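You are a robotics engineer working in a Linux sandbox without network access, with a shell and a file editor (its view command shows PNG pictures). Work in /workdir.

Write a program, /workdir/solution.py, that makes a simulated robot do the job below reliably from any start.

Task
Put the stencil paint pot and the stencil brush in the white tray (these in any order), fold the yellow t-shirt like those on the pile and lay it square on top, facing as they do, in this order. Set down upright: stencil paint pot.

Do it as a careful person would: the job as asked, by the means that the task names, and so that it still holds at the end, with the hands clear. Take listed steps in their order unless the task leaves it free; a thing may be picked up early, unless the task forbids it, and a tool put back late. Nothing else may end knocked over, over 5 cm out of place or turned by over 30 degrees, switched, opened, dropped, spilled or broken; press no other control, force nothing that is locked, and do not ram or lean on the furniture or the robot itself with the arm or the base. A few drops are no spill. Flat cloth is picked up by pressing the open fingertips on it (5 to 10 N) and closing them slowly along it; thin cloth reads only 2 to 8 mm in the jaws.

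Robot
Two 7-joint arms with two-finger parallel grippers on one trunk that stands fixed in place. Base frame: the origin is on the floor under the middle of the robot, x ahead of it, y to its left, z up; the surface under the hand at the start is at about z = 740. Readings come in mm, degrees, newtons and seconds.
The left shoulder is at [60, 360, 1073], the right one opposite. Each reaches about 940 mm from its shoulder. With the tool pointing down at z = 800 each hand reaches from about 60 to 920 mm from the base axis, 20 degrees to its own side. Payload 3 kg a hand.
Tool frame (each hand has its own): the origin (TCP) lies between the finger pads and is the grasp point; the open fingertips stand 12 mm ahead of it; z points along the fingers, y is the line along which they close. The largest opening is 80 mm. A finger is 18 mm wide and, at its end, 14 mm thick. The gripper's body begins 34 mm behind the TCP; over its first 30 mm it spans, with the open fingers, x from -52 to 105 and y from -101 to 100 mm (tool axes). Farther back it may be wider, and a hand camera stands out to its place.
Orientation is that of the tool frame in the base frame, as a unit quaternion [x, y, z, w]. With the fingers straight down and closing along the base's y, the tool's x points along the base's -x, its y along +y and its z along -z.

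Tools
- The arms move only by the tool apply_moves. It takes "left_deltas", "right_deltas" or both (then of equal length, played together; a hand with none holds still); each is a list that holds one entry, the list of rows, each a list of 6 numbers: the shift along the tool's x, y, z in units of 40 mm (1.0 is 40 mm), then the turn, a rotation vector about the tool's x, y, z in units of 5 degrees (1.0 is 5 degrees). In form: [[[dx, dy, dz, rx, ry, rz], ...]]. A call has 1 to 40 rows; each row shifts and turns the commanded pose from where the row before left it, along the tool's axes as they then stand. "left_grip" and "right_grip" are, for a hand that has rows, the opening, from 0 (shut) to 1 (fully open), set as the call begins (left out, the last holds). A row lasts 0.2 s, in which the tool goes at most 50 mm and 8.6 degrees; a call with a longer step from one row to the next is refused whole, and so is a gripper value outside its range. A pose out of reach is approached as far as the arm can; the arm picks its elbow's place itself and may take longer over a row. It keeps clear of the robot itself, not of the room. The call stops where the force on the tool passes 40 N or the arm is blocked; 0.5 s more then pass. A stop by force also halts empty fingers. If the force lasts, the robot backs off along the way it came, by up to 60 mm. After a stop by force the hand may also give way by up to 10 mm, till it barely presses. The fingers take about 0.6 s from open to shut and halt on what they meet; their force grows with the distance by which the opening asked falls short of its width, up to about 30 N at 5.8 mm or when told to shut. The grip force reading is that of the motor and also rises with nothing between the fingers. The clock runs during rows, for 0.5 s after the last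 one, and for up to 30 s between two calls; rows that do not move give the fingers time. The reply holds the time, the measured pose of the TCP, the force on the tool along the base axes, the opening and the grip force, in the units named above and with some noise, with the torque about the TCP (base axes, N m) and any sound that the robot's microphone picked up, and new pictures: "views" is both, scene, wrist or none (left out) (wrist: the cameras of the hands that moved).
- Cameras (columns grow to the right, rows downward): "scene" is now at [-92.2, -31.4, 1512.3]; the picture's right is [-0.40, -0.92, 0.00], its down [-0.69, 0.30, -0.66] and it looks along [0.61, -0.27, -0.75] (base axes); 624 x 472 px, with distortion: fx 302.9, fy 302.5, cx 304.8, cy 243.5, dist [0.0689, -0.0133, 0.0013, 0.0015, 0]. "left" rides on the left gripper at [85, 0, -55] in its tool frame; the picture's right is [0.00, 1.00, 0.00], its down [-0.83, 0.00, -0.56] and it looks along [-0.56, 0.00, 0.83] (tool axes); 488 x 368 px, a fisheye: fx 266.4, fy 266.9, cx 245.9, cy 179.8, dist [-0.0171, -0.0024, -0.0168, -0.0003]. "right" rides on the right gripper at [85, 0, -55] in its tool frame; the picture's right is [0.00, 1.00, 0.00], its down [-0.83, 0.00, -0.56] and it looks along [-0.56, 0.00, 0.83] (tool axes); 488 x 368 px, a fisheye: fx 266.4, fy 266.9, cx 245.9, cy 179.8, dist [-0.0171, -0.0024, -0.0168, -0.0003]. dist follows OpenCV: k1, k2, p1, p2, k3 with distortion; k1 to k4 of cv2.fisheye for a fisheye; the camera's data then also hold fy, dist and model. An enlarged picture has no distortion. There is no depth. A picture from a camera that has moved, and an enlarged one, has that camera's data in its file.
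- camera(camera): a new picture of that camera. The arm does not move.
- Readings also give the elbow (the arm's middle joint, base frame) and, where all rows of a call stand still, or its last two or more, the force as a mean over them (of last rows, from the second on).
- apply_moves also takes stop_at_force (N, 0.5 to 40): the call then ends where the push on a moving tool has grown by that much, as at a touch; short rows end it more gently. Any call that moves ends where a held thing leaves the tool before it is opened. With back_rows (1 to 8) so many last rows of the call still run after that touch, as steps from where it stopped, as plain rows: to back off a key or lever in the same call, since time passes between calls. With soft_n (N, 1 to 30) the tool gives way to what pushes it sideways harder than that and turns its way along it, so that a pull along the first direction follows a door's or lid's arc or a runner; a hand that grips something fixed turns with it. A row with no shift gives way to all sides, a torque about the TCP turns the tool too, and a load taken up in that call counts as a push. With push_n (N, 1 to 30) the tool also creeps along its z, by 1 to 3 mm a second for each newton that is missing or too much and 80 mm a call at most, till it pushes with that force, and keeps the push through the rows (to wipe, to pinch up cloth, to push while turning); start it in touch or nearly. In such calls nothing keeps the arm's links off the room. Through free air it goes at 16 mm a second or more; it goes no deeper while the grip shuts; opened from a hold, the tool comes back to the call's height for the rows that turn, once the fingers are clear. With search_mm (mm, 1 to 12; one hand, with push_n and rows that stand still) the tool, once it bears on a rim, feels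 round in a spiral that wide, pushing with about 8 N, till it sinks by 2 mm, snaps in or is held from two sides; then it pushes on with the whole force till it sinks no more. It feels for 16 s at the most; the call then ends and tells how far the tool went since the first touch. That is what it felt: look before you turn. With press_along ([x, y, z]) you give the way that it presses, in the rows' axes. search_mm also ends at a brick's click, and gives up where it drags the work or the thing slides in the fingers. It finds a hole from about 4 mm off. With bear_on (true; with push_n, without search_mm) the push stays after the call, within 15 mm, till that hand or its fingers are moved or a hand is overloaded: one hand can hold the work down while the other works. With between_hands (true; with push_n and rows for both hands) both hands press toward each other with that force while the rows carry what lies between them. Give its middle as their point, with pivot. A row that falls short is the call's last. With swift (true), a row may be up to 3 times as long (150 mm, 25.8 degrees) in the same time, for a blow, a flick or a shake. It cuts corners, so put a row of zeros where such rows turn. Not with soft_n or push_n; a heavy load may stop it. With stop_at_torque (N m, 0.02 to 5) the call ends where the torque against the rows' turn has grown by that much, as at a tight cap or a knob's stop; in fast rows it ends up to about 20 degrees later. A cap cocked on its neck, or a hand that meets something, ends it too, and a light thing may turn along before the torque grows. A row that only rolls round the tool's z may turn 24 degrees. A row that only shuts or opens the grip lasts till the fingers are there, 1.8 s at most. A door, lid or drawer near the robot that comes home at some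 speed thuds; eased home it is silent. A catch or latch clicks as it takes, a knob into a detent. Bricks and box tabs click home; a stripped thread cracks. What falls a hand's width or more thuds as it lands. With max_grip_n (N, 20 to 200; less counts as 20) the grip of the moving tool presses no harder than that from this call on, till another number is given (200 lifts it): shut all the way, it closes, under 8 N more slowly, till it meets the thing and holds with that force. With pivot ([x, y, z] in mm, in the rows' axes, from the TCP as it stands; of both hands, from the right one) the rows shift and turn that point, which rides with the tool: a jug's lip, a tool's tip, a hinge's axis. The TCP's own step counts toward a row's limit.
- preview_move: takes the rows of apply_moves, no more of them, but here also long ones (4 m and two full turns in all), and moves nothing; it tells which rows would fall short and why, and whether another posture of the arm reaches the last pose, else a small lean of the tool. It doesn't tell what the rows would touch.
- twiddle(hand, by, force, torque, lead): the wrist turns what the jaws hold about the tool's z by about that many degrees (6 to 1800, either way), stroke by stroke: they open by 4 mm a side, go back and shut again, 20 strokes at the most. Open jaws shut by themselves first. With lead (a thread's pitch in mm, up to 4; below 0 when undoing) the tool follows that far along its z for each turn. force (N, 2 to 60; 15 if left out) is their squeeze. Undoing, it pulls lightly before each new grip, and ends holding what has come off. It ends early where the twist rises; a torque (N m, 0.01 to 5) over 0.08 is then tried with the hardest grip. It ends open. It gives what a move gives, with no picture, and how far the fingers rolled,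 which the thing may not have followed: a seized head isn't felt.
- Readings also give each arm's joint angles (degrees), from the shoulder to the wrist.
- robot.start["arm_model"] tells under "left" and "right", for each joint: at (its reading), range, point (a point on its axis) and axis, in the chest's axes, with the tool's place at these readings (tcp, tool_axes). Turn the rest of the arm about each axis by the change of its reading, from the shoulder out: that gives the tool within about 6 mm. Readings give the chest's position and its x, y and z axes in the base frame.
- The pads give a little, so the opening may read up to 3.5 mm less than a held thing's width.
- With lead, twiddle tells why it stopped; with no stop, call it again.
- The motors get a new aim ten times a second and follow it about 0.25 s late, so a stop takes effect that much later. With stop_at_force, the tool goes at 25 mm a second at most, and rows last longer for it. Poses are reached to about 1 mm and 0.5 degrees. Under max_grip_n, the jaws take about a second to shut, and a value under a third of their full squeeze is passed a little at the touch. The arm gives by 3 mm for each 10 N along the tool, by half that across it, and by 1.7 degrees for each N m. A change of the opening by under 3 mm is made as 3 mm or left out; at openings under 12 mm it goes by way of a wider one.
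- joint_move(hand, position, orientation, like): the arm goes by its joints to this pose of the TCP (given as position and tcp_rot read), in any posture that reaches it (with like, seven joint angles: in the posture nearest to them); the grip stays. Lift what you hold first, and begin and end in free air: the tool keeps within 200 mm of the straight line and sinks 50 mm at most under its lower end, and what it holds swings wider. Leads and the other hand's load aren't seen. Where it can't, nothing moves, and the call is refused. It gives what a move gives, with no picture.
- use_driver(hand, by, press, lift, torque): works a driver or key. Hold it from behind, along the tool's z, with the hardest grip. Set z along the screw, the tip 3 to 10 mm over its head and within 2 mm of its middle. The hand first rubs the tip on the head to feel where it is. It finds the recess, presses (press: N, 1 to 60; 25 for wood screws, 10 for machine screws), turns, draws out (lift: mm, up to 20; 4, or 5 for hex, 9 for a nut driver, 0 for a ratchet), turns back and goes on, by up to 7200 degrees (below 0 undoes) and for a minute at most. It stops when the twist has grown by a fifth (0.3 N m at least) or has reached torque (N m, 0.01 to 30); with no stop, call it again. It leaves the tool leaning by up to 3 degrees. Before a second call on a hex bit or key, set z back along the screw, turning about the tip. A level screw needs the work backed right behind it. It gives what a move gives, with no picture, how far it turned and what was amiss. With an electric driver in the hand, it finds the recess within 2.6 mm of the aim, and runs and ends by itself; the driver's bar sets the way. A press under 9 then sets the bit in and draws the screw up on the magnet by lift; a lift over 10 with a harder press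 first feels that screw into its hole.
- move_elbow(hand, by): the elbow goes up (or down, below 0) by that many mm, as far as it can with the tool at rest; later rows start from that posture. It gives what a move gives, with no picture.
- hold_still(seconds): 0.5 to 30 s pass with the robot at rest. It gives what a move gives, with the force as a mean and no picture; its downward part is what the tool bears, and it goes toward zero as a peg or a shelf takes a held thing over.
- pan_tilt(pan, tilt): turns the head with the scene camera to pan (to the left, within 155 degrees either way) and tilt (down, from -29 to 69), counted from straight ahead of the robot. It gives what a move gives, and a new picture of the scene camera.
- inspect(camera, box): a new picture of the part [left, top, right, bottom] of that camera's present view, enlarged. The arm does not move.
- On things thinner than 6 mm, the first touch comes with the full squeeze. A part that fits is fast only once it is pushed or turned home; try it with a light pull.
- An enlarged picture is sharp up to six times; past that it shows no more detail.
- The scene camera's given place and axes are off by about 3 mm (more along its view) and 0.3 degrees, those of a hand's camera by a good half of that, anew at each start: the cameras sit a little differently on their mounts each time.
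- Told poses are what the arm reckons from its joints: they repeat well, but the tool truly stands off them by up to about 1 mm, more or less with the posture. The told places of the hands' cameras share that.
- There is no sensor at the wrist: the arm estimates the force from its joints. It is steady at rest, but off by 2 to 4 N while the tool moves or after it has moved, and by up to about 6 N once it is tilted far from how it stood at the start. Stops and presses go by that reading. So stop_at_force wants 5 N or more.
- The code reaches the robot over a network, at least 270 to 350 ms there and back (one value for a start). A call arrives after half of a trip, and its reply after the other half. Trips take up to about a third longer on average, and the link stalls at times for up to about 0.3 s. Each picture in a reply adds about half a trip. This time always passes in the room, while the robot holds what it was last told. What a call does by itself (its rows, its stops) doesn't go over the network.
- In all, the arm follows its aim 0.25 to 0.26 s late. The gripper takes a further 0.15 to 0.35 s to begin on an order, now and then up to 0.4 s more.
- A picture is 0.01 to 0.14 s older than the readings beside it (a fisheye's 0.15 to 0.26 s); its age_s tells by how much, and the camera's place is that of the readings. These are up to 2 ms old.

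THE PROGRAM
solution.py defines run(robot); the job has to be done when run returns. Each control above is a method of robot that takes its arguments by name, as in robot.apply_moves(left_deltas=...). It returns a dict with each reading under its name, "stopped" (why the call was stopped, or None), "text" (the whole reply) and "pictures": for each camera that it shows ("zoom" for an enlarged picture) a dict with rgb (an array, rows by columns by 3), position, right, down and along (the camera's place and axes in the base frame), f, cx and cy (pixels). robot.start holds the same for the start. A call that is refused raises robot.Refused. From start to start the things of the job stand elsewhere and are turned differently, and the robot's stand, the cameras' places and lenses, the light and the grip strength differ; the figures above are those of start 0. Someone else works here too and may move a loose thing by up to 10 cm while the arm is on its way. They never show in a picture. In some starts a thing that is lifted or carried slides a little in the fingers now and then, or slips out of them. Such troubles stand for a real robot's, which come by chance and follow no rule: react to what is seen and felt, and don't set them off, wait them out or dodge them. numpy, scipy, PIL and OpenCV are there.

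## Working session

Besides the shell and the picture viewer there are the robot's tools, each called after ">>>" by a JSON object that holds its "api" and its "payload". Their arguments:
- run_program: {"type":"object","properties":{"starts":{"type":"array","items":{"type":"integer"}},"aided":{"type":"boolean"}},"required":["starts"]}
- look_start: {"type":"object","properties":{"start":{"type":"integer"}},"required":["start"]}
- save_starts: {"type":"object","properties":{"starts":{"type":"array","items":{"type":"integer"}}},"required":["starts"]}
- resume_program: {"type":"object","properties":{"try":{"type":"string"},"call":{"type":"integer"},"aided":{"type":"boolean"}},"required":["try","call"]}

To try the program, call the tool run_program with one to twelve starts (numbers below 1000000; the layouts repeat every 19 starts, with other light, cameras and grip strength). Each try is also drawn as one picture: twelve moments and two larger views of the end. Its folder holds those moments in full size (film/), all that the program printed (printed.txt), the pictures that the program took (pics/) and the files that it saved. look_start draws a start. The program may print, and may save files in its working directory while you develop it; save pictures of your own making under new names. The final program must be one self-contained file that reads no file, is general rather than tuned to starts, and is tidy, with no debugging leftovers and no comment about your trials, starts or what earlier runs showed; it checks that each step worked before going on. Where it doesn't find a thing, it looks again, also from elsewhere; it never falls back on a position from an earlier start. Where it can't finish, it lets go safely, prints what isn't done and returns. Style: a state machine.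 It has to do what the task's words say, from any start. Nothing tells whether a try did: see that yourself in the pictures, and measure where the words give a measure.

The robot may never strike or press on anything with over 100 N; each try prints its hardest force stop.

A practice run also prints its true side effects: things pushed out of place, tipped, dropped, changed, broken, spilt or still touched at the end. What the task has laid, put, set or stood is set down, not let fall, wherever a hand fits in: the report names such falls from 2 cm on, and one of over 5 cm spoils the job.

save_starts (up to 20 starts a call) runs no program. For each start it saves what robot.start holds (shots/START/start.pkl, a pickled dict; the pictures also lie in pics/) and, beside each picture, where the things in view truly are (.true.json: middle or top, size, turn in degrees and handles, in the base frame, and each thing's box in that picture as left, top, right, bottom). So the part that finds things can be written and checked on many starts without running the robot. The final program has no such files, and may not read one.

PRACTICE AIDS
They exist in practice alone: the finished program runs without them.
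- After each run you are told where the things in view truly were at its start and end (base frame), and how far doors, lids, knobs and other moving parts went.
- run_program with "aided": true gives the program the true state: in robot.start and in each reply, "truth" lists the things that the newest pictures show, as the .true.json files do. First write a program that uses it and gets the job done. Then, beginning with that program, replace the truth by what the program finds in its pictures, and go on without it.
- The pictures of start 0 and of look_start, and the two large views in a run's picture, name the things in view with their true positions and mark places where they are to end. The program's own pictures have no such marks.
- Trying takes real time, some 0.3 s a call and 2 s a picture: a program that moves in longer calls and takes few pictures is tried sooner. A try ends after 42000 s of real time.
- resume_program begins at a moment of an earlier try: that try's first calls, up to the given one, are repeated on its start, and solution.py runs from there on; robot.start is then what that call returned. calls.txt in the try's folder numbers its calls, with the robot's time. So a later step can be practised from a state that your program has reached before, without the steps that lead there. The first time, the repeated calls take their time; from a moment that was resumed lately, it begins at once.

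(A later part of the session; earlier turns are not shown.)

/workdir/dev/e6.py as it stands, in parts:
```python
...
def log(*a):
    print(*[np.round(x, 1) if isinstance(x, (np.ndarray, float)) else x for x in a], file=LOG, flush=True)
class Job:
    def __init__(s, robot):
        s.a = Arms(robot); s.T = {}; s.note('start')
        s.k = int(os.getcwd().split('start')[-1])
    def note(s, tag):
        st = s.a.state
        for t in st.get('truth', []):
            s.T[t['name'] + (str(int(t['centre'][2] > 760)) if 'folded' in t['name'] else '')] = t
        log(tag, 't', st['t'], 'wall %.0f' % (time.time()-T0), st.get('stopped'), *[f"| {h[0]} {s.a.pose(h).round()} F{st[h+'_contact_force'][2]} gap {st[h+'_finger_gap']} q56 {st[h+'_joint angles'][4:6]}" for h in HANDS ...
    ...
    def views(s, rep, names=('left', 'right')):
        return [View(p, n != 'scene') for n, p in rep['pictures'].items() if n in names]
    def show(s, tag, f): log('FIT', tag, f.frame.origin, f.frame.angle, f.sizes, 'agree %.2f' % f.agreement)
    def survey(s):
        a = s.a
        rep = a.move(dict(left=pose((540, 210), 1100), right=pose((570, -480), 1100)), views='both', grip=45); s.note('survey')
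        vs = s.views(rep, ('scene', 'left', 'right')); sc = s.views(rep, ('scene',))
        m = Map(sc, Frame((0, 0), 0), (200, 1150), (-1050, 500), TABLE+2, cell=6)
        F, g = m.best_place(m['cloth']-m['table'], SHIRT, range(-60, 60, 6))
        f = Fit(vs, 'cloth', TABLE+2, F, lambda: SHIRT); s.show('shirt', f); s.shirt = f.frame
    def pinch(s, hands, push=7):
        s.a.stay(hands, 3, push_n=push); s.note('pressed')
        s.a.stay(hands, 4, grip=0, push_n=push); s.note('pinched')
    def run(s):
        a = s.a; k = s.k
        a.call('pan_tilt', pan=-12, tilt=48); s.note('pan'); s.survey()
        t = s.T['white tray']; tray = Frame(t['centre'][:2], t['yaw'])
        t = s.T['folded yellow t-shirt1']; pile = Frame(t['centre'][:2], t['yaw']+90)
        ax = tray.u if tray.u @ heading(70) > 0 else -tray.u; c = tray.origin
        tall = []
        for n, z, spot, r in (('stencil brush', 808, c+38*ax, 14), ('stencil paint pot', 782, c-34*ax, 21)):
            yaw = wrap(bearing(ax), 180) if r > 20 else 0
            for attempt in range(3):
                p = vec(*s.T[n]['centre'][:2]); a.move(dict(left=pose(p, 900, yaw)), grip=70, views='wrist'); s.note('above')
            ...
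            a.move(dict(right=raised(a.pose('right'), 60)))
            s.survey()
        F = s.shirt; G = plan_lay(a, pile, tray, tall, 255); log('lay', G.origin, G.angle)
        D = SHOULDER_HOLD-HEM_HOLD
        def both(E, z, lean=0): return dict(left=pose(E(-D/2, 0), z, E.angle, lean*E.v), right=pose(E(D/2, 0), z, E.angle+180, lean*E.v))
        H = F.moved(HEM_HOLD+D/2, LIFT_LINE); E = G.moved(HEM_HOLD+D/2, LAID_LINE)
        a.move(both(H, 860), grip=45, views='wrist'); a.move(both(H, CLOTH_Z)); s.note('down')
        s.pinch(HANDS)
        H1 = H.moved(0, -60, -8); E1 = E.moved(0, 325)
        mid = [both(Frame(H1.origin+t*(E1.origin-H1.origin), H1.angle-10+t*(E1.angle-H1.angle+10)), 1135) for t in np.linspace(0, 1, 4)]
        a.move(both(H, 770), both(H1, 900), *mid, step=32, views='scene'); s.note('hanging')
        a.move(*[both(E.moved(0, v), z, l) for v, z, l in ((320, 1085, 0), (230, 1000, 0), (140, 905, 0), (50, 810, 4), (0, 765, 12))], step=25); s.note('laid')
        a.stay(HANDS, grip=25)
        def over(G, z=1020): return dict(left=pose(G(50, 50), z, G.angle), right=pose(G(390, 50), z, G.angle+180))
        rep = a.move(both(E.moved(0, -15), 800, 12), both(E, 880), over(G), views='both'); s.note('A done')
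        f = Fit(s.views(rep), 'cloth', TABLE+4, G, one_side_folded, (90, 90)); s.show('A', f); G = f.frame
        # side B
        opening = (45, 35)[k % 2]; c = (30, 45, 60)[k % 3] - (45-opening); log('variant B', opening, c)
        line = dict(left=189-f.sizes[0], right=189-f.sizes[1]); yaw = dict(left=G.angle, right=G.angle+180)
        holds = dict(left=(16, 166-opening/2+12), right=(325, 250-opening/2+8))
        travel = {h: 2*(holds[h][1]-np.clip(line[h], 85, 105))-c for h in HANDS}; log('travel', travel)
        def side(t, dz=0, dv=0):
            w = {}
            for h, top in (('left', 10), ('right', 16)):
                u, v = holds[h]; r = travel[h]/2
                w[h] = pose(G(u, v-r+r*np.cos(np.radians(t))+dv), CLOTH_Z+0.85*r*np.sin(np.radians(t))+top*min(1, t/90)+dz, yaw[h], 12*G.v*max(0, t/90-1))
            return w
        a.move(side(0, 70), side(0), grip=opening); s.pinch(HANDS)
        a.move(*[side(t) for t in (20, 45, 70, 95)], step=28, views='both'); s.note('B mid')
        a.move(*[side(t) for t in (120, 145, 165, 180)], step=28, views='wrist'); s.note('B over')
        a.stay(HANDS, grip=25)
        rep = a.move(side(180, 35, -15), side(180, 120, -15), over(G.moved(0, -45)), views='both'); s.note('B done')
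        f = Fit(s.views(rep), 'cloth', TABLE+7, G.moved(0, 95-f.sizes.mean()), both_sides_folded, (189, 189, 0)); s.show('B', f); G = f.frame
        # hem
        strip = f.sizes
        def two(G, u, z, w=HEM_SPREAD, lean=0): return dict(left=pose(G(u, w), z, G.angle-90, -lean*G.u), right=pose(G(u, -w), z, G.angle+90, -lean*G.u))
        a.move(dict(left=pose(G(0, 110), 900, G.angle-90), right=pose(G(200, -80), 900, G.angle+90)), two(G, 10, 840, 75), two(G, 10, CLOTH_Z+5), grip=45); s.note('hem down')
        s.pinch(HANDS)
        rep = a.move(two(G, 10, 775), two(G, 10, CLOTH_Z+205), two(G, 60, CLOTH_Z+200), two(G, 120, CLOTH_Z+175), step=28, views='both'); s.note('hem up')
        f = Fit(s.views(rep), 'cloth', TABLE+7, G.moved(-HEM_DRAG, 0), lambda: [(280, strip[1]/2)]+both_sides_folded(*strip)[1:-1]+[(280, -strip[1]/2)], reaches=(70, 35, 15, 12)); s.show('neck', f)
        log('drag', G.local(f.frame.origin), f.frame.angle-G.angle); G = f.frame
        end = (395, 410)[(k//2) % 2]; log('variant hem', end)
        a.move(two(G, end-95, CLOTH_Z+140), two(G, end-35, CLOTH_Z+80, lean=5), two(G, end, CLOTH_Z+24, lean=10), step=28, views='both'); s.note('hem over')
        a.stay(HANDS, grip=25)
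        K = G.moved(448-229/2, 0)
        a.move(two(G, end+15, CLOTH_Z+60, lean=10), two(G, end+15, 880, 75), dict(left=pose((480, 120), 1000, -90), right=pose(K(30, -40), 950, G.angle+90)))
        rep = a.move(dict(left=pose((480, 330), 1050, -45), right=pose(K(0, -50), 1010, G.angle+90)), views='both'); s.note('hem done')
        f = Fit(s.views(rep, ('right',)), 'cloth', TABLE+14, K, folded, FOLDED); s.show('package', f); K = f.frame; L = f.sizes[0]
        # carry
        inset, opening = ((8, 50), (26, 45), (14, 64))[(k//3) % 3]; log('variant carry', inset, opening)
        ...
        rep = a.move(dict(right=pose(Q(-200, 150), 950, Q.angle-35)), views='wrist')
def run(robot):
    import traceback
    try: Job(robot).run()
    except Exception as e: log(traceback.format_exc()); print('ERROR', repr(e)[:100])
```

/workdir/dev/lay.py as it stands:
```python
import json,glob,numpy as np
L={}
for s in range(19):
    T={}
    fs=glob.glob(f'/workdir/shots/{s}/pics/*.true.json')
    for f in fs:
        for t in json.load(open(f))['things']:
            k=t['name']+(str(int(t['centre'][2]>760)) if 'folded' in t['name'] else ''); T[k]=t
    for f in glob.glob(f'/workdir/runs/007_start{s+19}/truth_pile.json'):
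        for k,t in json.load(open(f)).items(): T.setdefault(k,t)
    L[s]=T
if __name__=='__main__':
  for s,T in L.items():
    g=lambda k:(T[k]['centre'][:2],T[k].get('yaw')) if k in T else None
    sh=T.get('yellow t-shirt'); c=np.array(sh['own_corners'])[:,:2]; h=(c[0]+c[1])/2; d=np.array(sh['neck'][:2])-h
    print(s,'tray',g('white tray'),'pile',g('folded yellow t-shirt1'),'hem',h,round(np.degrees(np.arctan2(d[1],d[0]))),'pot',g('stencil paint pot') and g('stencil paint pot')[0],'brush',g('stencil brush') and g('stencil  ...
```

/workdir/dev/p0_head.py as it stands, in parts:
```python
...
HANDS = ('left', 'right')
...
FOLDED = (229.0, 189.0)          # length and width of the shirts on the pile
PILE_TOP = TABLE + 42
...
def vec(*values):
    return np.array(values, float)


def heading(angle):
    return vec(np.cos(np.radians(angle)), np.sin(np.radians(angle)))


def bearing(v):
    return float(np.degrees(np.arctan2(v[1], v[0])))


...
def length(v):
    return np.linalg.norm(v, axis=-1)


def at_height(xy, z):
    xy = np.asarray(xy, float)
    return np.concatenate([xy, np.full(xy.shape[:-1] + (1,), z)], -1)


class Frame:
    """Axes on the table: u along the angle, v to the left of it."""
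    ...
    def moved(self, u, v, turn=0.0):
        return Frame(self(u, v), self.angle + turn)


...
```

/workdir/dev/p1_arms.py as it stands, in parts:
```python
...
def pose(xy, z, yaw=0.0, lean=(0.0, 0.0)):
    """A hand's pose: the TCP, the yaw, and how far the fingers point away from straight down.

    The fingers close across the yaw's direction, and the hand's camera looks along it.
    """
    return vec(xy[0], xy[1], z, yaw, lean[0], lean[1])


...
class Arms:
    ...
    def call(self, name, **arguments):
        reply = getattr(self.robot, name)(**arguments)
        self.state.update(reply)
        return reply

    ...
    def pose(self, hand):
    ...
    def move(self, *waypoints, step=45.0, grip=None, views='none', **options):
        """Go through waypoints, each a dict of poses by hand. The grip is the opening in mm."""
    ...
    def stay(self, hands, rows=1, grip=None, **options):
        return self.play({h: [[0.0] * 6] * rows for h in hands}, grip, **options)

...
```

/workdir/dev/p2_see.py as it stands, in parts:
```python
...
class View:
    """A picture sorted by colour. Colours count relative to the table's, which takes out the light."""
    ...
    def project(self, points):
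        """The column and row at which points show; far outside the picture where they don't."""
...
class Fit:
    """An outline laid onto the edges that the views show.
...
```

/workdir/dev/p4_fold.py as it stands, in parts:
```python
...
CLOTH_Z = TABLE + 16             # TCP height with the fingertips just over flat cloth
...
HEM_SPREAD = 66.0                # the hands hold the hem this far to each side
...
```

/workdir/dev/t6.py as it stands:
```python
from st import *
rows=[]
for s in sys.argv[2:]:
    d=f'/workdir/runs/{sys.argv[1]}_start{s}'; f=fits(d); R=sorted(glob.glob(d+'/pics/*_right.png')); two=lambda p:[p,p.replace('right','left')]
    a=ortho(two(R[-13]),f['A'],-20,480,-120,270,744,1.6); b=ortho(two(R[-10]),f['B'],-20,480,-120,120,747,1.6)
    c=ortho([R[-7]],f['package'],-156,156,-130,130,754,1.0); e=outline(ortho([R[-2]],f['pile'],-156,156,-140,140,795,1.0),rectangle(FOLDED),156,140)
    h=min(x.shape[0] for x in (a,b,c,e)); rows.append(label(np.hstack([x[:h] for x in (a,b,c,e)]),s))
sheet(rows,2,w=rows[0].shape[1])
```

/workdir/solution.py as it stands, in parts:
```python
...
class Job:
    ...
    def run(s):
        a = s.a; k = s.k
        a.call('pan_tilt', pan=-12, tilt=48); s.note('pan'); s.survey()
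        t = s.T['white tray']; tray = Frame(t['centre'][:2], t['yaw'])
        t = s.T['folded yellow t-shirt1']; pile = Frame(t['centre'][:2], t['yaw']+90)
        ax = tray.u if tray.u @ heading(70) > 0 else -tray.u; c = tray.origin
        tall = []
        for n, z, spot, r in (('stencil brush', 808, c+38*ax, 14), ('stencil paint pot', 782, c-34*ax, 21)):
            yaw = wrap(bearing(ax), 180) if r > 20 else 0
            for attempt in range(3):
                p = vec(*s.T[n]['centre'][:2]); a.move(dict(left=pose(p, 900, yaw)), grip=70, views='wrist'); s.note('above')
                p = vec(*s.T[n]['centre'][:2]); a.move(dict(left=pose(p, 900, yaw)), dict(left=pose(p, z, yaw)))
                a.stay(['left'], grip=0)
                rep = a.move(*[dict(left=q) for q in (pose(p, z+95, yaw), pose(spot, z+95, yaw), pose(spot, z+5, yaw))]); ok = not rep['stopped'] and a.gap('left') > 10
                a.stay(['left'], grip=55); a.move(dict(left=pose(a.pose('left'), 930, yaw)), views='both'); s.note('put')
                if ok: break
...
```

View /tmp/m.png

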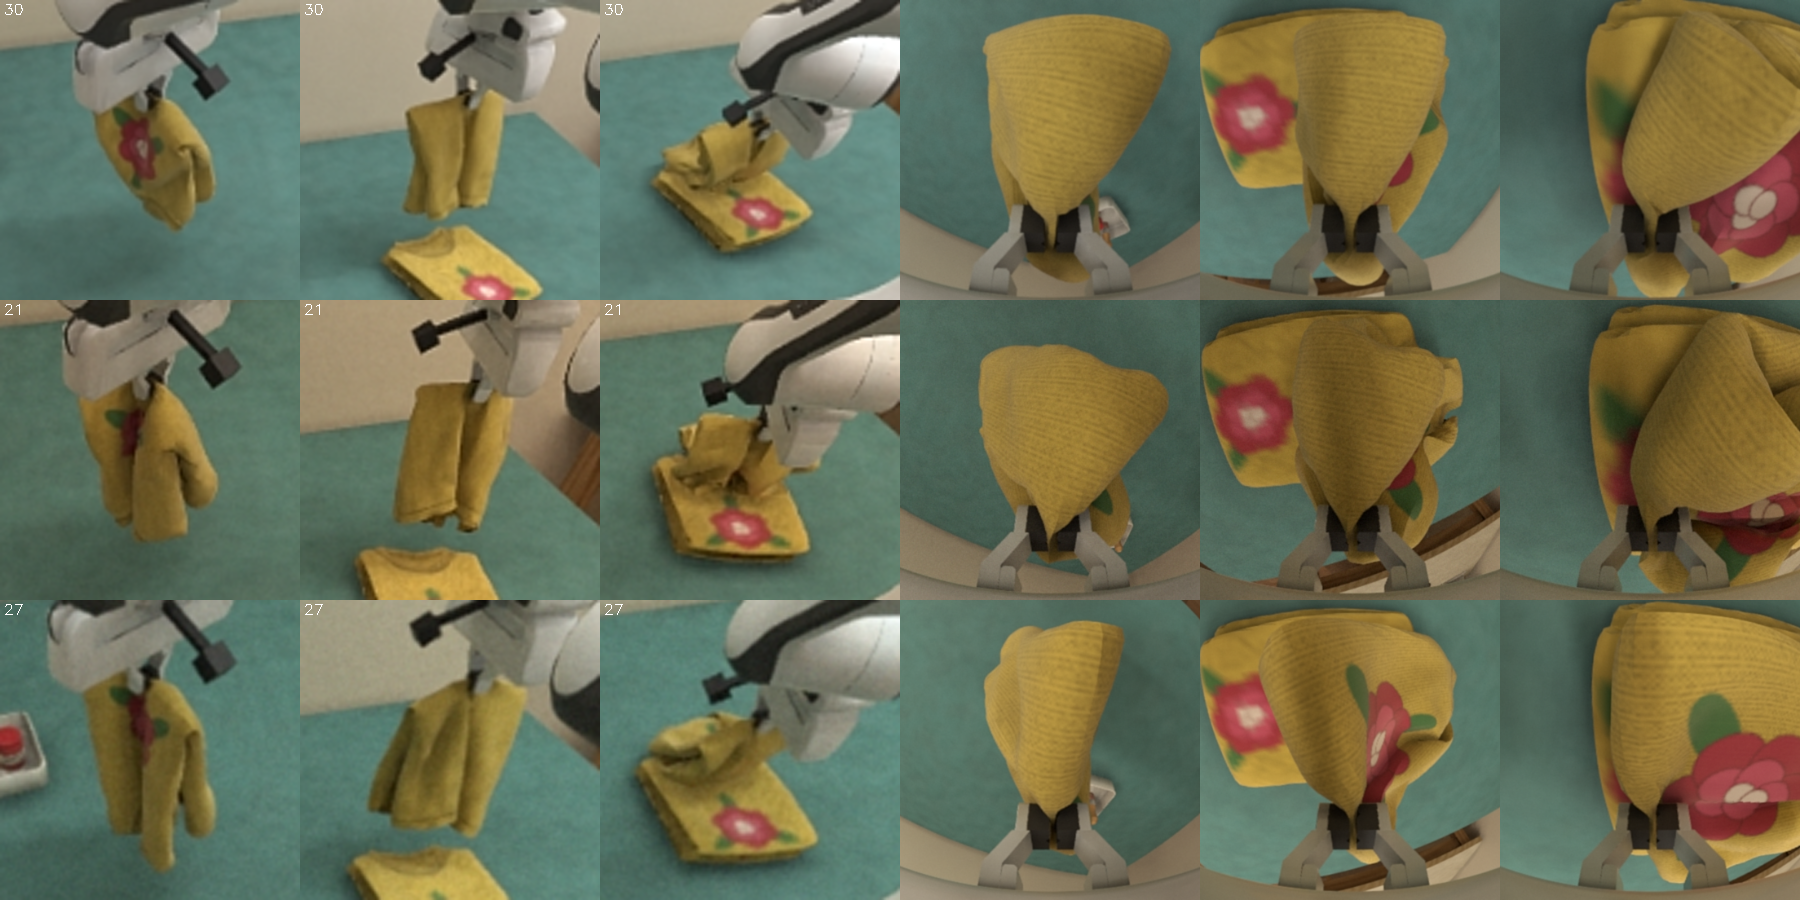

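```bash
cd /workdir; python3 dev/t6.py 011 30 21 27 26; tail -32 runs/011_start30/log.txt | cut -c1-330; cat dev/st.py; nproc; which gcc cc g++ clang
```

```text
      shirt {'centre': [522.0, -146.0, 747.0], 'top_z': 769.0, 'own_corners': [[375.0, 30.0, 749.0], [433.0, 64.0, 755.0], [547.0, -241.0, 768.0], [646.0, -203.0, 746.0]], 'lies_open': 0.51, 'neck': [631.0, -308.0, 742.0]}
pressed t 104.9 wall 2048 None | l [ 449.   76.  756. -146.    1.   -0.] F9.3 gap 44.6 q56 [-33.3, 16.5] | r [340.   3. 756.  34.   0.  -0.] F6.7 gap 44.3 q56 [-49.8, 19.9]
      shirt {'centre': [522.0, -146.0, 747.0], 'top_z': 769.0, 'own_corners': [[376.0, 31.0, 748.0], [435.0, 64.0, 755.0], [547.0, -241.0, 768.0], [646.0, -203.0, 746.0]], 'lies_open': 0.51, 'neck': [631.0, -308.0, 742.0]}
pinched t 107.4 wall 2169 None | l [ 449.   76.  756. -146.    0.    0.] F7.8 gap 3.2 q56 [-33.2, 17.3] | r [341.   3. 757.  34.   0.   0.] F6.4 gap 3.0 q56 [-49.7, 19.5]
      shirt {'centre': [508.0, -131.0, 747.0], 'top_z': 773.0, 'own_corners': [[369.0, 31.0, 773.0], [437.0, 64.0, 764.0], [529.0, -226.0, 768.0], [630.0, -192.0, 746.0]], 'lies_open': 0.5, 'neck': [611.0, -297.0, 742.0]}
hem up t 111.5 wall 2372 None | l [ 510.  -13.  930. -145.   -0.    0.] F-1.2 gap 3.2 q56 [-34.8, 52.2] | r [400. -88. 930.  35.   0.  -0.] F0.2 gap 3.0 q56 [11.7, 37.5]
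      shirt {'centre': [477.0, -84.0, 783.0], 'top_z': 941.0, 'own_corners': [[436.0, -76.0, 941.0], [498.0, -26.0, 938.0], [474.0, -137.0, 768.0], [574.0, -100.0, 746.0]], 'lies_open': 0.28, 'neck': [559.0, -206.0, 742.0]}
FIT neck [323.2 157.7] -57.1 [] agree 0.70
drag [-127.5    9.8] -1.6
variant hem 410
hem over t 115.0 wall 2588 None | l [ 602. -151.  780. -147.   -5.    8.] F-2.0 gap 3.2 q56 [-41.8, 74.7] | r [ 491. -222.  780.   33.   -5.    8.] F1.2 gap 3.0 q56 [-18.2, 20.2]
      shirt {'centre': [500.0, -118.0, 753.0], 'top_z': 788.0, 'own_corners': [[517.0, -226.0, 779.0], [590.0, -164.0, 787.0], [476.0, -146.0, 759.0], [575.0, -101.0, 745.0]], 'lies_open': 0.26, 'neck': [560.0, -206.0, 742.0]}
hem done t 122.8 wall 2790 None | l [ 479.  330. 1050.  -45.    0.    0.] F-1.6 gap 25.1 q56 [22.2, 60.4] | r [ 462. -150. 1010.   33.   -0.    0.] F-0.2 gap 25.1 q56 [17.6, 52.2]
      shirt {'centre': [500.0, -118.0, 752.0], 'top_z': 787.0, 'own_corners': [[530.0, -230.0, 746.0], [603.0, -181.0, 748.0], [476.0, -146.0, 759.0], [575.0, -101.0, 745.0]], 'lies_open': 0.26, 'neck': [560.0, -206.0, 742.0]}
FIT package [ 503.9 -126.3] -55.8 [216.5 189.3] agree 0.97
variant carry 26 45
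pressed t 127.2 wall 2885 None | l [ 479.  329. 1050.  -45.    0.    0.] F-1.7 gap 25.1 q56 [22.0, 60.4] | r [459. -58. 763.  34.   0.  -0.] F0.9 gap 45.1 q56 [-46.6, 25.1]
      shirt {'centre': [500.0, -118.0, 751.0], 'top_z': 788.0, 'own_corners': [[530.0, -230.0, 746.0], [603.0, -181.0, 748.0], [476.0, -145.0, 758.0], [574.0, -101.0, 745.0]], 'lies_open': 0.26, 'neck': [560.0, -206.0, 742.0]}
pinched t 130.0 wall 3087 None | l [ 479.  329. 1050.  -45.    0.    0.] F-1.7 gap 25.1 q56 [22.0, 60.4] | r [459. -59. 761.  35.   0.   0.] F7.0 gap 5.7 q56 [-47.1, 24.5]
      shirt {'centre': [495.0, -111.0, 752.0], 'top_z': 790.0, 'own_corners': [[526.0, -220.0, 746.0], [597.0, -171.0, 748.0], [470.0, -136.0, 758.0], [570.0, -94.0, 745.0]], 'lies_open': 0.25, 'neck': [556.0, -200.0, 742.0]}
lifted t 133.4 wall 3326 None | l [ 479.  329. 1050.  -45.    0.    0.] F-2.2 gap 25.1 q56 [22.0, 60.4] | r [ 508. -133. 1050.   34.   -0.   -0.] F-1.7 gap 5.7 q56 [11.4, 58.5]
      shirt {'centre': [513.0, -142.0, 965.0], 'top_z': 1057.0, 'own_corners': [[500.0, -168.0, 859.0], [558.0, -162.0, 872.0], [490.0, -162.0, 960.0], [559.0, -113.0, 930.0]], 'lies_open': 0.12, 'neck': [515.0, -123.0, 852.0]}
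over pile t 138.5 wall 3603 None | l [ 480.  329. 1050.  -45.    0.    0.] F-0.6 gap 25.1 q56 [22.0, 60.3] | r [ 727. -611. 1040.  -76.    0.   -0.] F-0.1 gap 5.1 q56 [-17.9, 71.4]
      shirt {'centre': [721.0, -615.0, 952.0], 'top_z': 1046.0, 'own_corners': [[711.0, -607.0, 845.0], [694.0, -646.0, 858.0], [712.0, -590.0, 944.0], [729.0, -663.0, 918.0]], 'lies_open': 0.11, 'neck': [755.0, -626.0, 843.0]}
half laid t 141.5 wall 3725 None | l [ 480.  329. 1050.  -45.    0.    0.] F-1.6 gap 25.1 q56 [22.0, 60.3] | r [ 619. -636.  912.  -76.   14.    4.] F0.3 gap 5.1 q56 [-7.9, 29.7]
      shirt {'centre': [647.0, -628.0, 841.0], 'top_z': 918.0, 'own_corners': [[697.0, -598.0, 783.0], [671.0, -643.0, 783.0], [634.0, -605.0, 819.0], [674.0, -665.0, 812.0]], 'lies_open': 0.15, 'neck': [733.0, -612.0, 783.0]}
laid t 144.2 wall 3820 None | l [ 479.  329. 1050.  -45.    0.    0.] F-1.4 gap 25.1 q56 [22.0, 60.3] | r [ 537. -658.  809.  -76.   15.    4.] F2.8 gap 5.4 q56 [-12.7, 13.4]
      shirt {'centre': [601.0, -641.0, 801.0], 'top_z': 843.0, 'own_corners': [[686.0, -598.0, 802.0], [671.0, -650.0, 783.0], [603.0, -608.0, 797.0], [651.0, -689.0, 808.0]], 'lies_open': 0.2, 'neck': [706.0, -643.0, 812.0]}
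done t 151.7 wall 4049 None | l [ 479.  329. 1050.  -45.    0.    0.] F-0.8 gap 25.1 q56 [21.9, 60.3] | r [ 567. -650. 1061.   14.    0.   -0.] F-1.6 gap 79.9 q56 [-6.6, 61.6]
      shirt {'centre': [600.0, -641.0, 801.0], 'top_z': 836.0, 'own_corners': [[688.0, -595.0, 799.0], [671.0, -649.0, 783.0], [604.0, -607.0, 797.0], [653.0, -689.0, 807.0]], 'lies_open': 0.23, 'neck': [706.0, -640.0, 801.0]}
FIT top [ 613.3 -639. ] 13.4 [214.9 175.7] agree 0.83
pile [ 625. -636.] 14.0
from vt import *
import re
def ortho(paths,F,u0,u1,v0,v1,z,res=1.0):
    vs=[view(p) for p in paths]
    U,Vv=np.meshgrid(np.arange(u1,u0,-res),np.arange(v1,v0,-res),indexing='ij'); P=at_height(F(U,Vv),z)
    out=np.zeros(U.shape+(3,),'u1'); best=np.zeros(U.shape)
    for v in vs:
        a,b=v.project(P); w=v.weight(P)*(v.sample('seen',P)>0.5)
        im=cv2.remap(v.picture['rgb'],a.astype('f4'),b.astype('f4'),cv2.INTER_CUBIC); im=np.clip(im*(165/np.percentile(v.picture['rgb'][...,1],90)),0,255).astype('u1')
        out[w>best]=im[w>best]; best=np.maximum(best,w)
    return out
def fits(d):
    o={}
    for l in open(d+'/log.txt'):
        m=re.match(r'(?:FIT )?(\w+) \[ *(\S+) +(\S+?) *\] (\S+)',l)
        if m and (l.startswith('FIT') or l.startswith('pile')): o[m[1]]=Frame((float(m[2]),float(m[3])),float(m[4]))
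    return o
def label(im,t): im=im.copy(); cv2.putText(im,t,(3,14),0,0.5,(255,255,255),1); return im
def outline(im,corners,u1,v1,res=1.0):
    cv2.polylines(im,[np.array([((v1-v)/res,(u1-u)/res) for u,v in corners]).round().astype('i4')],True,(255,0,255),1); return im
2which: no gcc in (/usr/local/sbin:/usr/local/bin:/usr/sbin:/usr/bin:/sbin:/bin)
which: no cc in (/usr/local/sbin:/usr/local/bin:/usr/sbin:/usr/bin:/sbin:/bin)
which: no g++ in (/usr/local/sbin:/usr/local/bin:/usr/sbin:/usr/bin:/sbin:/bin)
which: no clang in (/usr/local/sbin:/usr/local/bin:/usr/sbin:/usr/bin:/sbin:/bin)
```

View /tmp/m.png

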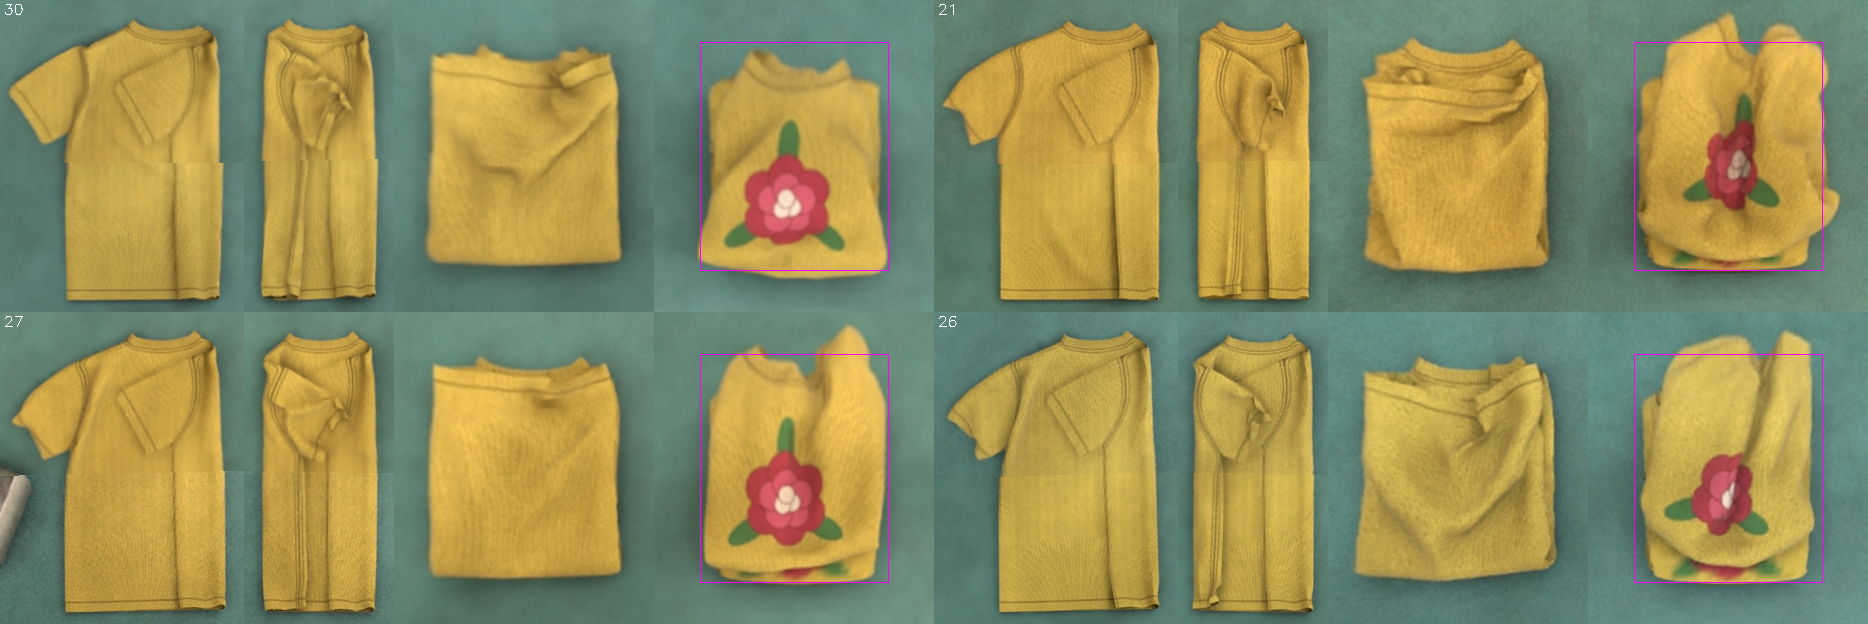

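```bash
cd /workdir; python3 - <<'EOF'
s=open('dev/e6.py').read()
s=s.replace("""        a.call('pan_tilt', pan=-12, tilt=48); s.note('pan'); s.survey()""",
"""        a.call('pan_tilt', pan=-50, tilt=42); s.note('pan'); a.call('pan_tilt', pan=-12, tilt=48); s.note('pan'); s.survey()
        n = ORDER.index(k) if k in ORDER else k % 12""")
s=s.replace("class Job:", "ORDER = [38, 41, 44, 54, 43, 50, 51, 52, 53, 55, 47, 42]\nclass Job:")
s=s.replace("H1 = H.moved(0, -60, -8)","H1 = H.moved(0, 0, -8)")
s=s.replace("opening = (45, 35)[k % 2]; c = (30, 45, 60)[k % 3] - (45-opening); log('variant B', opening, c)","opening = (42, 34)[n % 2]; c = opening-14; wipe = (n//2) % 2; log('variant B', opening, c, wipe)")
s=s.replace("rep = a.move(side(180, 35, -15), side(180, 120, -15), over(G.moved(0, -45)), views='both'); s.note('B done')",
"""if wipe: a.move(side(180, -4, -25), step=13)
        rep = a.move(side(180, 35, -15-15*wipe), side(180, 120, -15), over(G.moved(0, -45)), views='both'); s.note('B done')""")
s=s.replace("def two(G, u, z, w=HEM_SPREAD, lean=0):","spread = (66, 76)[(n//3) % 2]; opening, u0 = ((45, 10), (36, 6))[(n//6) % 2]; rel = n % 3; log('variant hem', spread, opening, u0, rel)\n        def two(G, u, z, w=spread+2, lean=0):")
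s=s.replace("two(G, 10, 840, 75), two(G, 10, CLOTH_Z+5), grip=45)","two(G, u0, 840, 78), two(G, u0, CLOTH_Z+5, spread), grip=opening)")
s=s.replace("end = (395, 410)[(k//2) % 2]; log('variant hem', end)","end = 410 + (45-opening)/2")
s=s.replace("""        a.stay(HANDS, grip=25)
        K = G.moved(448-229/2, 0)
        a.move(two(G, end+15, CLOTH_Z+60, lean=10), two(G, end+15, 880, 75),""","""        a.stay(HANDS, grip=(40, 16, 28)[rel])
        if rel: a.move(two(G, end+30, CLOTH_Z+(0, 18, 14)[rel], lean=10), step=15)
        K = G.moved(448-229/2, 0)
        a.move(two(G, end+(0, 35, 35)[rel], CLOTH_Z+60, lean=10), two(G, end+15, 880, 78),""")
i=s.index("        # carry"); j=s.index("def run(robot):")
s=s[:i]+'''        # carry
        kind, iu, iv, opening, lean, off = (('diag', 17, 15, 50, 15, 30), ('diag', 11, 10, 45, 30, 30), ('diag', 24, 21, 50, 15, 45), ('diag', 17, 15, 62, 0, 30),
            ('u', 10, 25, 50, 15, 30), ('u', 6, 20, 45, 30, 45), ('u', 22, 22, 45, 15, 30), ('u0', 10, 25, 50, 15, 30),
            ('v', 25, 10, 50, 15, 30), ('diag', 17, 15, 50, 30, 15), ('u', 10, 35, 50, 15, 15), ('v', 25, 20, 45, 30, 45))[n]
        W = f.sizes[1]; log('variant carry', kind, iu, iv, opening, lean, off)
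        g = vec(-L/2+iu, W/2-iv); d = bearing(-g); reach = length(g)+np.hypot(L, W)/2-8
        psi = dict(diag=d, u=0, u0=0, v=-90)[kind]; roll = 0 if kind == 'u0' else psi-d
        A = Frame(K(*g), K.angle+d)
        def up(s_, z, t): yaw = A.angle+90+(psi-d)*(1-t); return dict(right=pose(A(s_, 0), z, yaw, t*roll*A.v))
        def zoom(p):
            v = View(a.call('camera', camera='scene')['pictures']['scene']); x, y = v.project(p); x, y = int(np.clip(x, 75, 545)), int(np.clip(y, 75, 395))
            a.call('inspect', camera='scene', box=[x-75, y-75, x+75, y+75])
        a.move(up(0, 850, 0), up(0, CLOTH_Z+10, 0), grip=opening); s.pinch(['right'])
        a.move(up(0, 790, 0.2), up(40, 870, 0.7), up(110, 970, 1), up(150, 1075, 1), step=28, views='wrist'); s.note('lifted'); zoom(a.pose('right')[:3]-(0, 0, 130))
        Q = pile; B = Frame(Q(g[0], -g[1]), Q.angle-d)
        def down(s_, h, t, l): return dict(right=pose(B(s_, 0), PILE_TOP+h, B.angle-90-(psi-d)*(1-t), -t*roll*B.v+l*heading(B.angle-(psi-d)*(1-t))))
        a.call('pan_tilt', pan=-40, tilt=44)
        a.move(down(reach+10, reach+25, 1, 0), step=35, views='wrist'); s.note('over pile'); zoom(a.pose('right')[:3]-(0, 0, 130))
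        a.move(down(reach-10, reach-5, 1, lean/2), down(reach-65, reach-65+off, 1, lean), down(130, 130+off, 1, lean), step=22, views='wrist'); s.note('half laid'); zoom(at_height(Q.origin, 830))
        a.move(down(55, 55+off, 0.6, lean), down(0, 26, 0, lean), step=22, views='wrist'); s.note('laid'); zoom(at_height(Q.origin, 830))
        a.stay(['right'], grip=40)
        a.move(down(-12, 70, 0, lean), down(0, 170, 0, 0))
        rep = a.move(dict(right=pose(Q(-60, 0), 1060, Q.angle)), views='wrist', grip=80); s.note('done')
        f = Fit(s.views(rep, ('right',)), 'cloth', PILE_TOP+5, Q, folded, FOLDED); s.show('top', f); log('pile', Q.origin, Q.angle)
        rep = a.move(dict(right=pose(Q(-200, 150), 950, Q.angle-35)), views='wrist'); zoom(at_height(Q.origin, 830))
'''+s[j:]
open('dev/e7.py','w').write(s)
EOF
cat dev/p0_head.py dev/p1_arms.py dev/p2_see.py dev/p4_fold.py dev/e7.py > solution.py; cat dev/mock.py
```

```text
"""Kinematic stand-in for the robot: follows rows, checks limits, draws flat pictures."""
import sys, os, pickle, copy, numpy as np, cv2, runpy
from scipy.spatial.transform import Rotation as Rot
sys.path.insert(0,'/workdir/dev')
import kin, vt
from lay import L
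class Refused(Exception): pass
class Mock:
    Refused = Refused
    def __init__(s, k):
        s.start = pickle.load(open(f'/workdir/shots/{k%19}/start.pkl','rb')); s.T = copy.deepcopy(L[k%19])
        s.T.setdefault('folded yellow t-shirt1', dict(name='folded yellow t-shirt', centre=[650,-700,771], yaw=-90))
        s.start['truth'] = list(s.T.values()); s.st = {k: v for k, v in s.start.items() if k != 'pictures'}
        s.p = {h: np.array(s.st[h+'_position'], float) for h in vt.HANDS}; s.R = {h: Rot.from_quat(s.st[h+'_tcp_rot']).as_matrix() for h in vt.HANDS}
        s.q = {h: s.st[h+'_joint angles'] for h in vt.HANDS}; s.n = 0; s.held = {}; s.stage = 0
        s.shirt = vt.tframe(s.T['yellow t-shirt']).place(vt.SHIRT); s.scene = s.start['pictures']['scene']; s.flower = None
        s.pos = {n: np.array(s.T[n]['centre'][:2]+[740.]) for n in ('stencil brush', 'stencil paint pot')}
    def pic(s, c):
        p = dict(s.scene if c == 'scene' else s.start['pictures'][c])
        if c != 'scene':
            R = s.R[c]; p.update(position=s.p[c]+R@[85,0,-55], right=R@[0,1,0], down=R@[-.829,0,-.559], along=R@[-.559,0,.829])
        im = np.zeros_like(p['rgb']); im[:] = (150,140,120); p['rgb'] = im; v = vt.View.__new__(vt.View); v.picture = p; v.position = np.array(p['position'])
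        def fill(P3, col, hull=False):
            a, b = v.project(P3); ok = a > -900; q = np.stack([a, b], -1)[ok]
            if len(q) < 3: return
            q = (q*16).astype('i4'); cv2.fillPoly(im, [cv2.convexHull(q) if hull else q], col, shift=4)
        def poly(c, z): return vt.at_height(vt.along_outline(c)[0], z)
        for x in range(230, 1130, 100):
            for y in range(-1100, 500, 100): fill(poly([(x,y+102),(x+102,y+102),(x+102,y),(x,y)], 740), (70,105,95))
        fill(poly(s.shirt, 743), (180,150,45))
        t = s.T['folded yellow t-shirt1']; F = vt.Frame(t['centre'][:2], t['yaw']+90); c_ = F.place(vt.rectangle(vt.FOLDED))
        fill(np.r_[poly(c_, 745), poly(c_, 778)], (180,150,45), True); ring = np.array([vt.heading(a) for a in range(0, 360, 15)])
        fill(vt.at_height(F(-60, 0)+40*ring, 782), (170,55,60))
        t = s.T['white tray']; c_ = vt.Frame(t['centre'][:2], t['yaw']).place(vt.rectangle(vt.TRAY)); fill(np.r_[poly(c_, 741), poly(c_, 780)], (190,180,162), True)
        for n, r, h, col in (('stencil brush', 13, 84, (150,105,65)), ('stencil paint pot', 21, 52, (160,45,45))):
            q = s.pos[n]; fill(np.r_[vt.at_height(q[:2]+r*ring, q[2]), vt.at_height(q[:2]+r*ring, q[2]+h)], col, True)
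        return p
    def reply(s, cams=()):
        s.n += 1
        for h in vt.HANDS: s.st.update({h+'_position': s.p[h].round(1).tolist(), h+'_tcp_rot': Rot.from_matrix(s.R[h]).as_quat().tolist(), h+'_joint angles': np.round(s.q[h]).tolist()})
        for n in s.pos: s.T[n]['centre'][:2] = s.pos[n][:2].tolist()
        return dict(s.st, stopped=None, text='', pictures={c: s.pic(c) for c in cams}, truth=list(s.T.values()))
    def pan_tilt(s, pan, tilt):
        a = np.r_[np.cos(np.radians(tilt))*vt.heading(pan), -np.sin(np.radians(tilt))]; r = np.r_[vt.heading(pan-90), 0]
        s.scene = dict(s.scene, along=a, right=r, down=np.cross(a, r)); return s.reply(['scene'])
    def camera(s, camera): return s.reply([camera])
    def hold_still(s, seconds): return s.reply()
    def release(s, h):
        w = s.held.pop(h, None)
        if w != 'cloth' or 'cloth' in s.held.values(): return
        s.stage += 1; l, r = s.p['left'][:2], s.p['right'][:2]; P = s.prog
        if s.stage == 1: s.G = vt.Frame(l, vt.bearing(r-l)).moved(-18, 62); s.shirt = s.G.place(P['one_side_folded'](88, 90))
        if s.stage == 2: s.shirt = s.G.place(P['both_sides_folded'](185, 190, 0))
        if s.stage == 3: s.shirt = s.G.moved(448-115, 0).place(P['folded'](229, 189))
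        if s.stage == 4: s.shirt = np.array([(0,0),(0,1),(1,1.)])
    def apply_moves(s, views='none', **k):
        hs = [h for h in vt.HANDS if h+'_deltas' in k]
        assert len({len(k[h+'_deltas'][0]) for h in hs}) == 1 and 1 <= len(k[hs[0]+'_deltas'][0]) <= 40
        for h in hs:
            g = k.get(h+'_grip')
            if g is not None:
                assert 0 <= g <= 1; s.st[h+'_finger_gap'] = 80*g
                if g > 0: s.release(h)
                else:
                    s.held[h] = next((n for n in s.pos if np.linalg.norm(s.pos[n][:2]-s.p[h][:2]) < 15), 'cloth')
                    s.st[h+'_finger_gap'] = {'cloth': 4.0, 'stencil brush': 23, 'stencil paint pot': 41.6}[s.held[h]]
            p0 = s.p[h].copy()
            for row in k[h+'_deltas'][0]:
                assert all(type(x) is float for x in row); row = np.array(row)
                assert np.linalg.norm(row[:3])*40 <= 50 and np.linalg.norm(row[3:])*5 <= 8.6, row
                s.p[h] = s.p[h]+s.R[h]@row[:3]*40; s.R[h] = s.R[h]@Rot.from_rotvec(np.radians(row[3:]*5)).as_matrix()
                s.q[h], e = kin.ik(h, s.q[h], s.p[h], s.R[h])
                if e > 2 or abs(s.q[h][4]) > 100: print('MOCK call', s.n+1, h, s.p[h].round(), 'err %.0f' % e, np.round(s.q[h]))
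            if s.held.get(h) in s.pos: s.pos[s.held[h]] += s.p[h]-p0
            if 'push_n' in k and h not in s.held and s.stage == 0: s.shirt = s.shirt+(s.p[h]-p0)[:2]
        s.st['t'] += 0.2*len(k[hs[0]+'_deltas'][0])+0.8
        if s.stage == 2 and len(s.held) == 2 and s.p['left'][2] > 850 and not hasattr(s, 'dragged'):
            s.dragged = 1; s.G = s.G.moved(-110, 0); s.shirt = s.shirt-110*s.G.u
        return s.reply({'none': [], 'scene': ['scene'], 'wrist': hs, 'both': ['scene']+hs}[views])
if __name__ == '__main__':
    for k in map(int, sys.argv[1:]):
        d = f'/tmp/mock/x_start{k}'; os.makedirs(d, exist_ok=True); os.chdir(d)
        m = Mock(k); m.prog = runpy.run_path('/workdir/solution.py'); m.prog['run'](m); print('start', k, 'calls', m.n, 't %.0f' % m.st['t'])
```

```bash
cd /workdir; sed -i 's/^    def hold_still(s, seconds): return s.reply()/    def hold_still(s, seconds): return s.reply()\n    def inspect(s, camera, box): return s.reply()/' dev/mock.py; time (python3 dev/mock.py 38 41 44 54 43 50 > /tmp/m1.txt 2>&1 & python3 dev/mock.py 51 52 53 55 47 42 > /tmp/m2.txt 2>&1; wait); cat /tmp/m1.txt /tmp/m2.txt | cut -c1-150 | head -70
```

```text
ERROR TypeError('not all arguments converted during string formatting')
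start 38 calls 23 t 49
ERROR TypeError('not all arguments converted during string formatting')
start 41 calls 28 t 58
ERROR TypeError('not all arguments converted during string formatting')
start 44 calls 28 t 56
ERROR TypeError('not all arguments converted during string formatting')
start 54 calls 28 t 58
ERROR TypeError('not all arguments converted during string formatting')
start 43 calls 28 t 59
ERROR TypeError('not all arguments converted during string formatting')
start 50 calls 28 t 58
ERROR TypeError('not all arguments converted during string formatting')
start 51 calls 28 t 57
ERROR TypeError('not all arguments converted during string formatting')
start 52 calls 28 t 58
ERROR TypeError('not all arguments converted during string formatting')
start 53 calls 28 t 58
ERROR TypeError('not all arguments converted during string formatting')
start 55 calls 28 t 57
ERROR TypeError('not all arguments converted during string formatting')
start 47 calls 28 t 59
ERROR TypeError('not all arguments converted during string formatting')
start 42 calls 28 t 57
real	0m8.318s
user	0m14.823s
sys	0m0.624s
```

```bash
cd /workdir; sed -i "s/for n, z, spot, r in/for nm, z, spot, r in/; s/s\.T\[n\]\['centre'\]/s.T[nm]['centre']/g" dev/e7.py; cat dev/p0_head.py dev/p1_arms.py dev/p2_see.py dev/p4_fold.py dev/e7.py > solution.py; (python3 dev/mock.py 38 41 44 54 43 50 > /tmp/m1.txt 2>&1 & python3 dev/mock.py 51 52 53 55 47 42 > /tmp/m2.txt 2>&1; wait); cat /tmp/m1.txt /tmp/m2.txt | cut -c1-150 | awk '/MOCK/{k=$3 $4; if(k==p)next; p=k}{print}' | head -70
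```

```text
start 38 calls 60 t 108
start 41 calls 66 t 120
start 44 calls 67 t 119
start 54 calls 66 t 118
start 43 calls 66 t 120
start 50 calls 66 t 121
start 51 calls 66 t 118
start 52 calls 67 t 121
start 53 calls 66 t 120
start 55 calls 65 t 116
start 47 calls 67 t 121
MOCK call 53 right [ 729. -562. 1058.] err 21 [-164.  -56.  115.   58.   47.  103.  -14.]
MOCK call 56 right [ 744. -600. 1042.] err 92 [-164.  -68.   98.   51.   75.  112.  -18.]
MOCK call 59 right [ 691. -724.  942.] err 198 [-164.  -81.   90.   61.   96.  119.  -39.]
MOCK call 62 right [ 646. -830.  808.] err 202 [-164.  -95.   89.   62.  100.  104.  -95.]
MOCK call 63 right [ 643. -835.  830.] err 205 [-164.  -93.   89.   63.   98.  104.  -95.]
MOCK call 64 right [ 643. -804.  988.] err 107 [-164.  -76.   90.   74.   77.   94.  -94.]
start 42 calls 67 t 120
```

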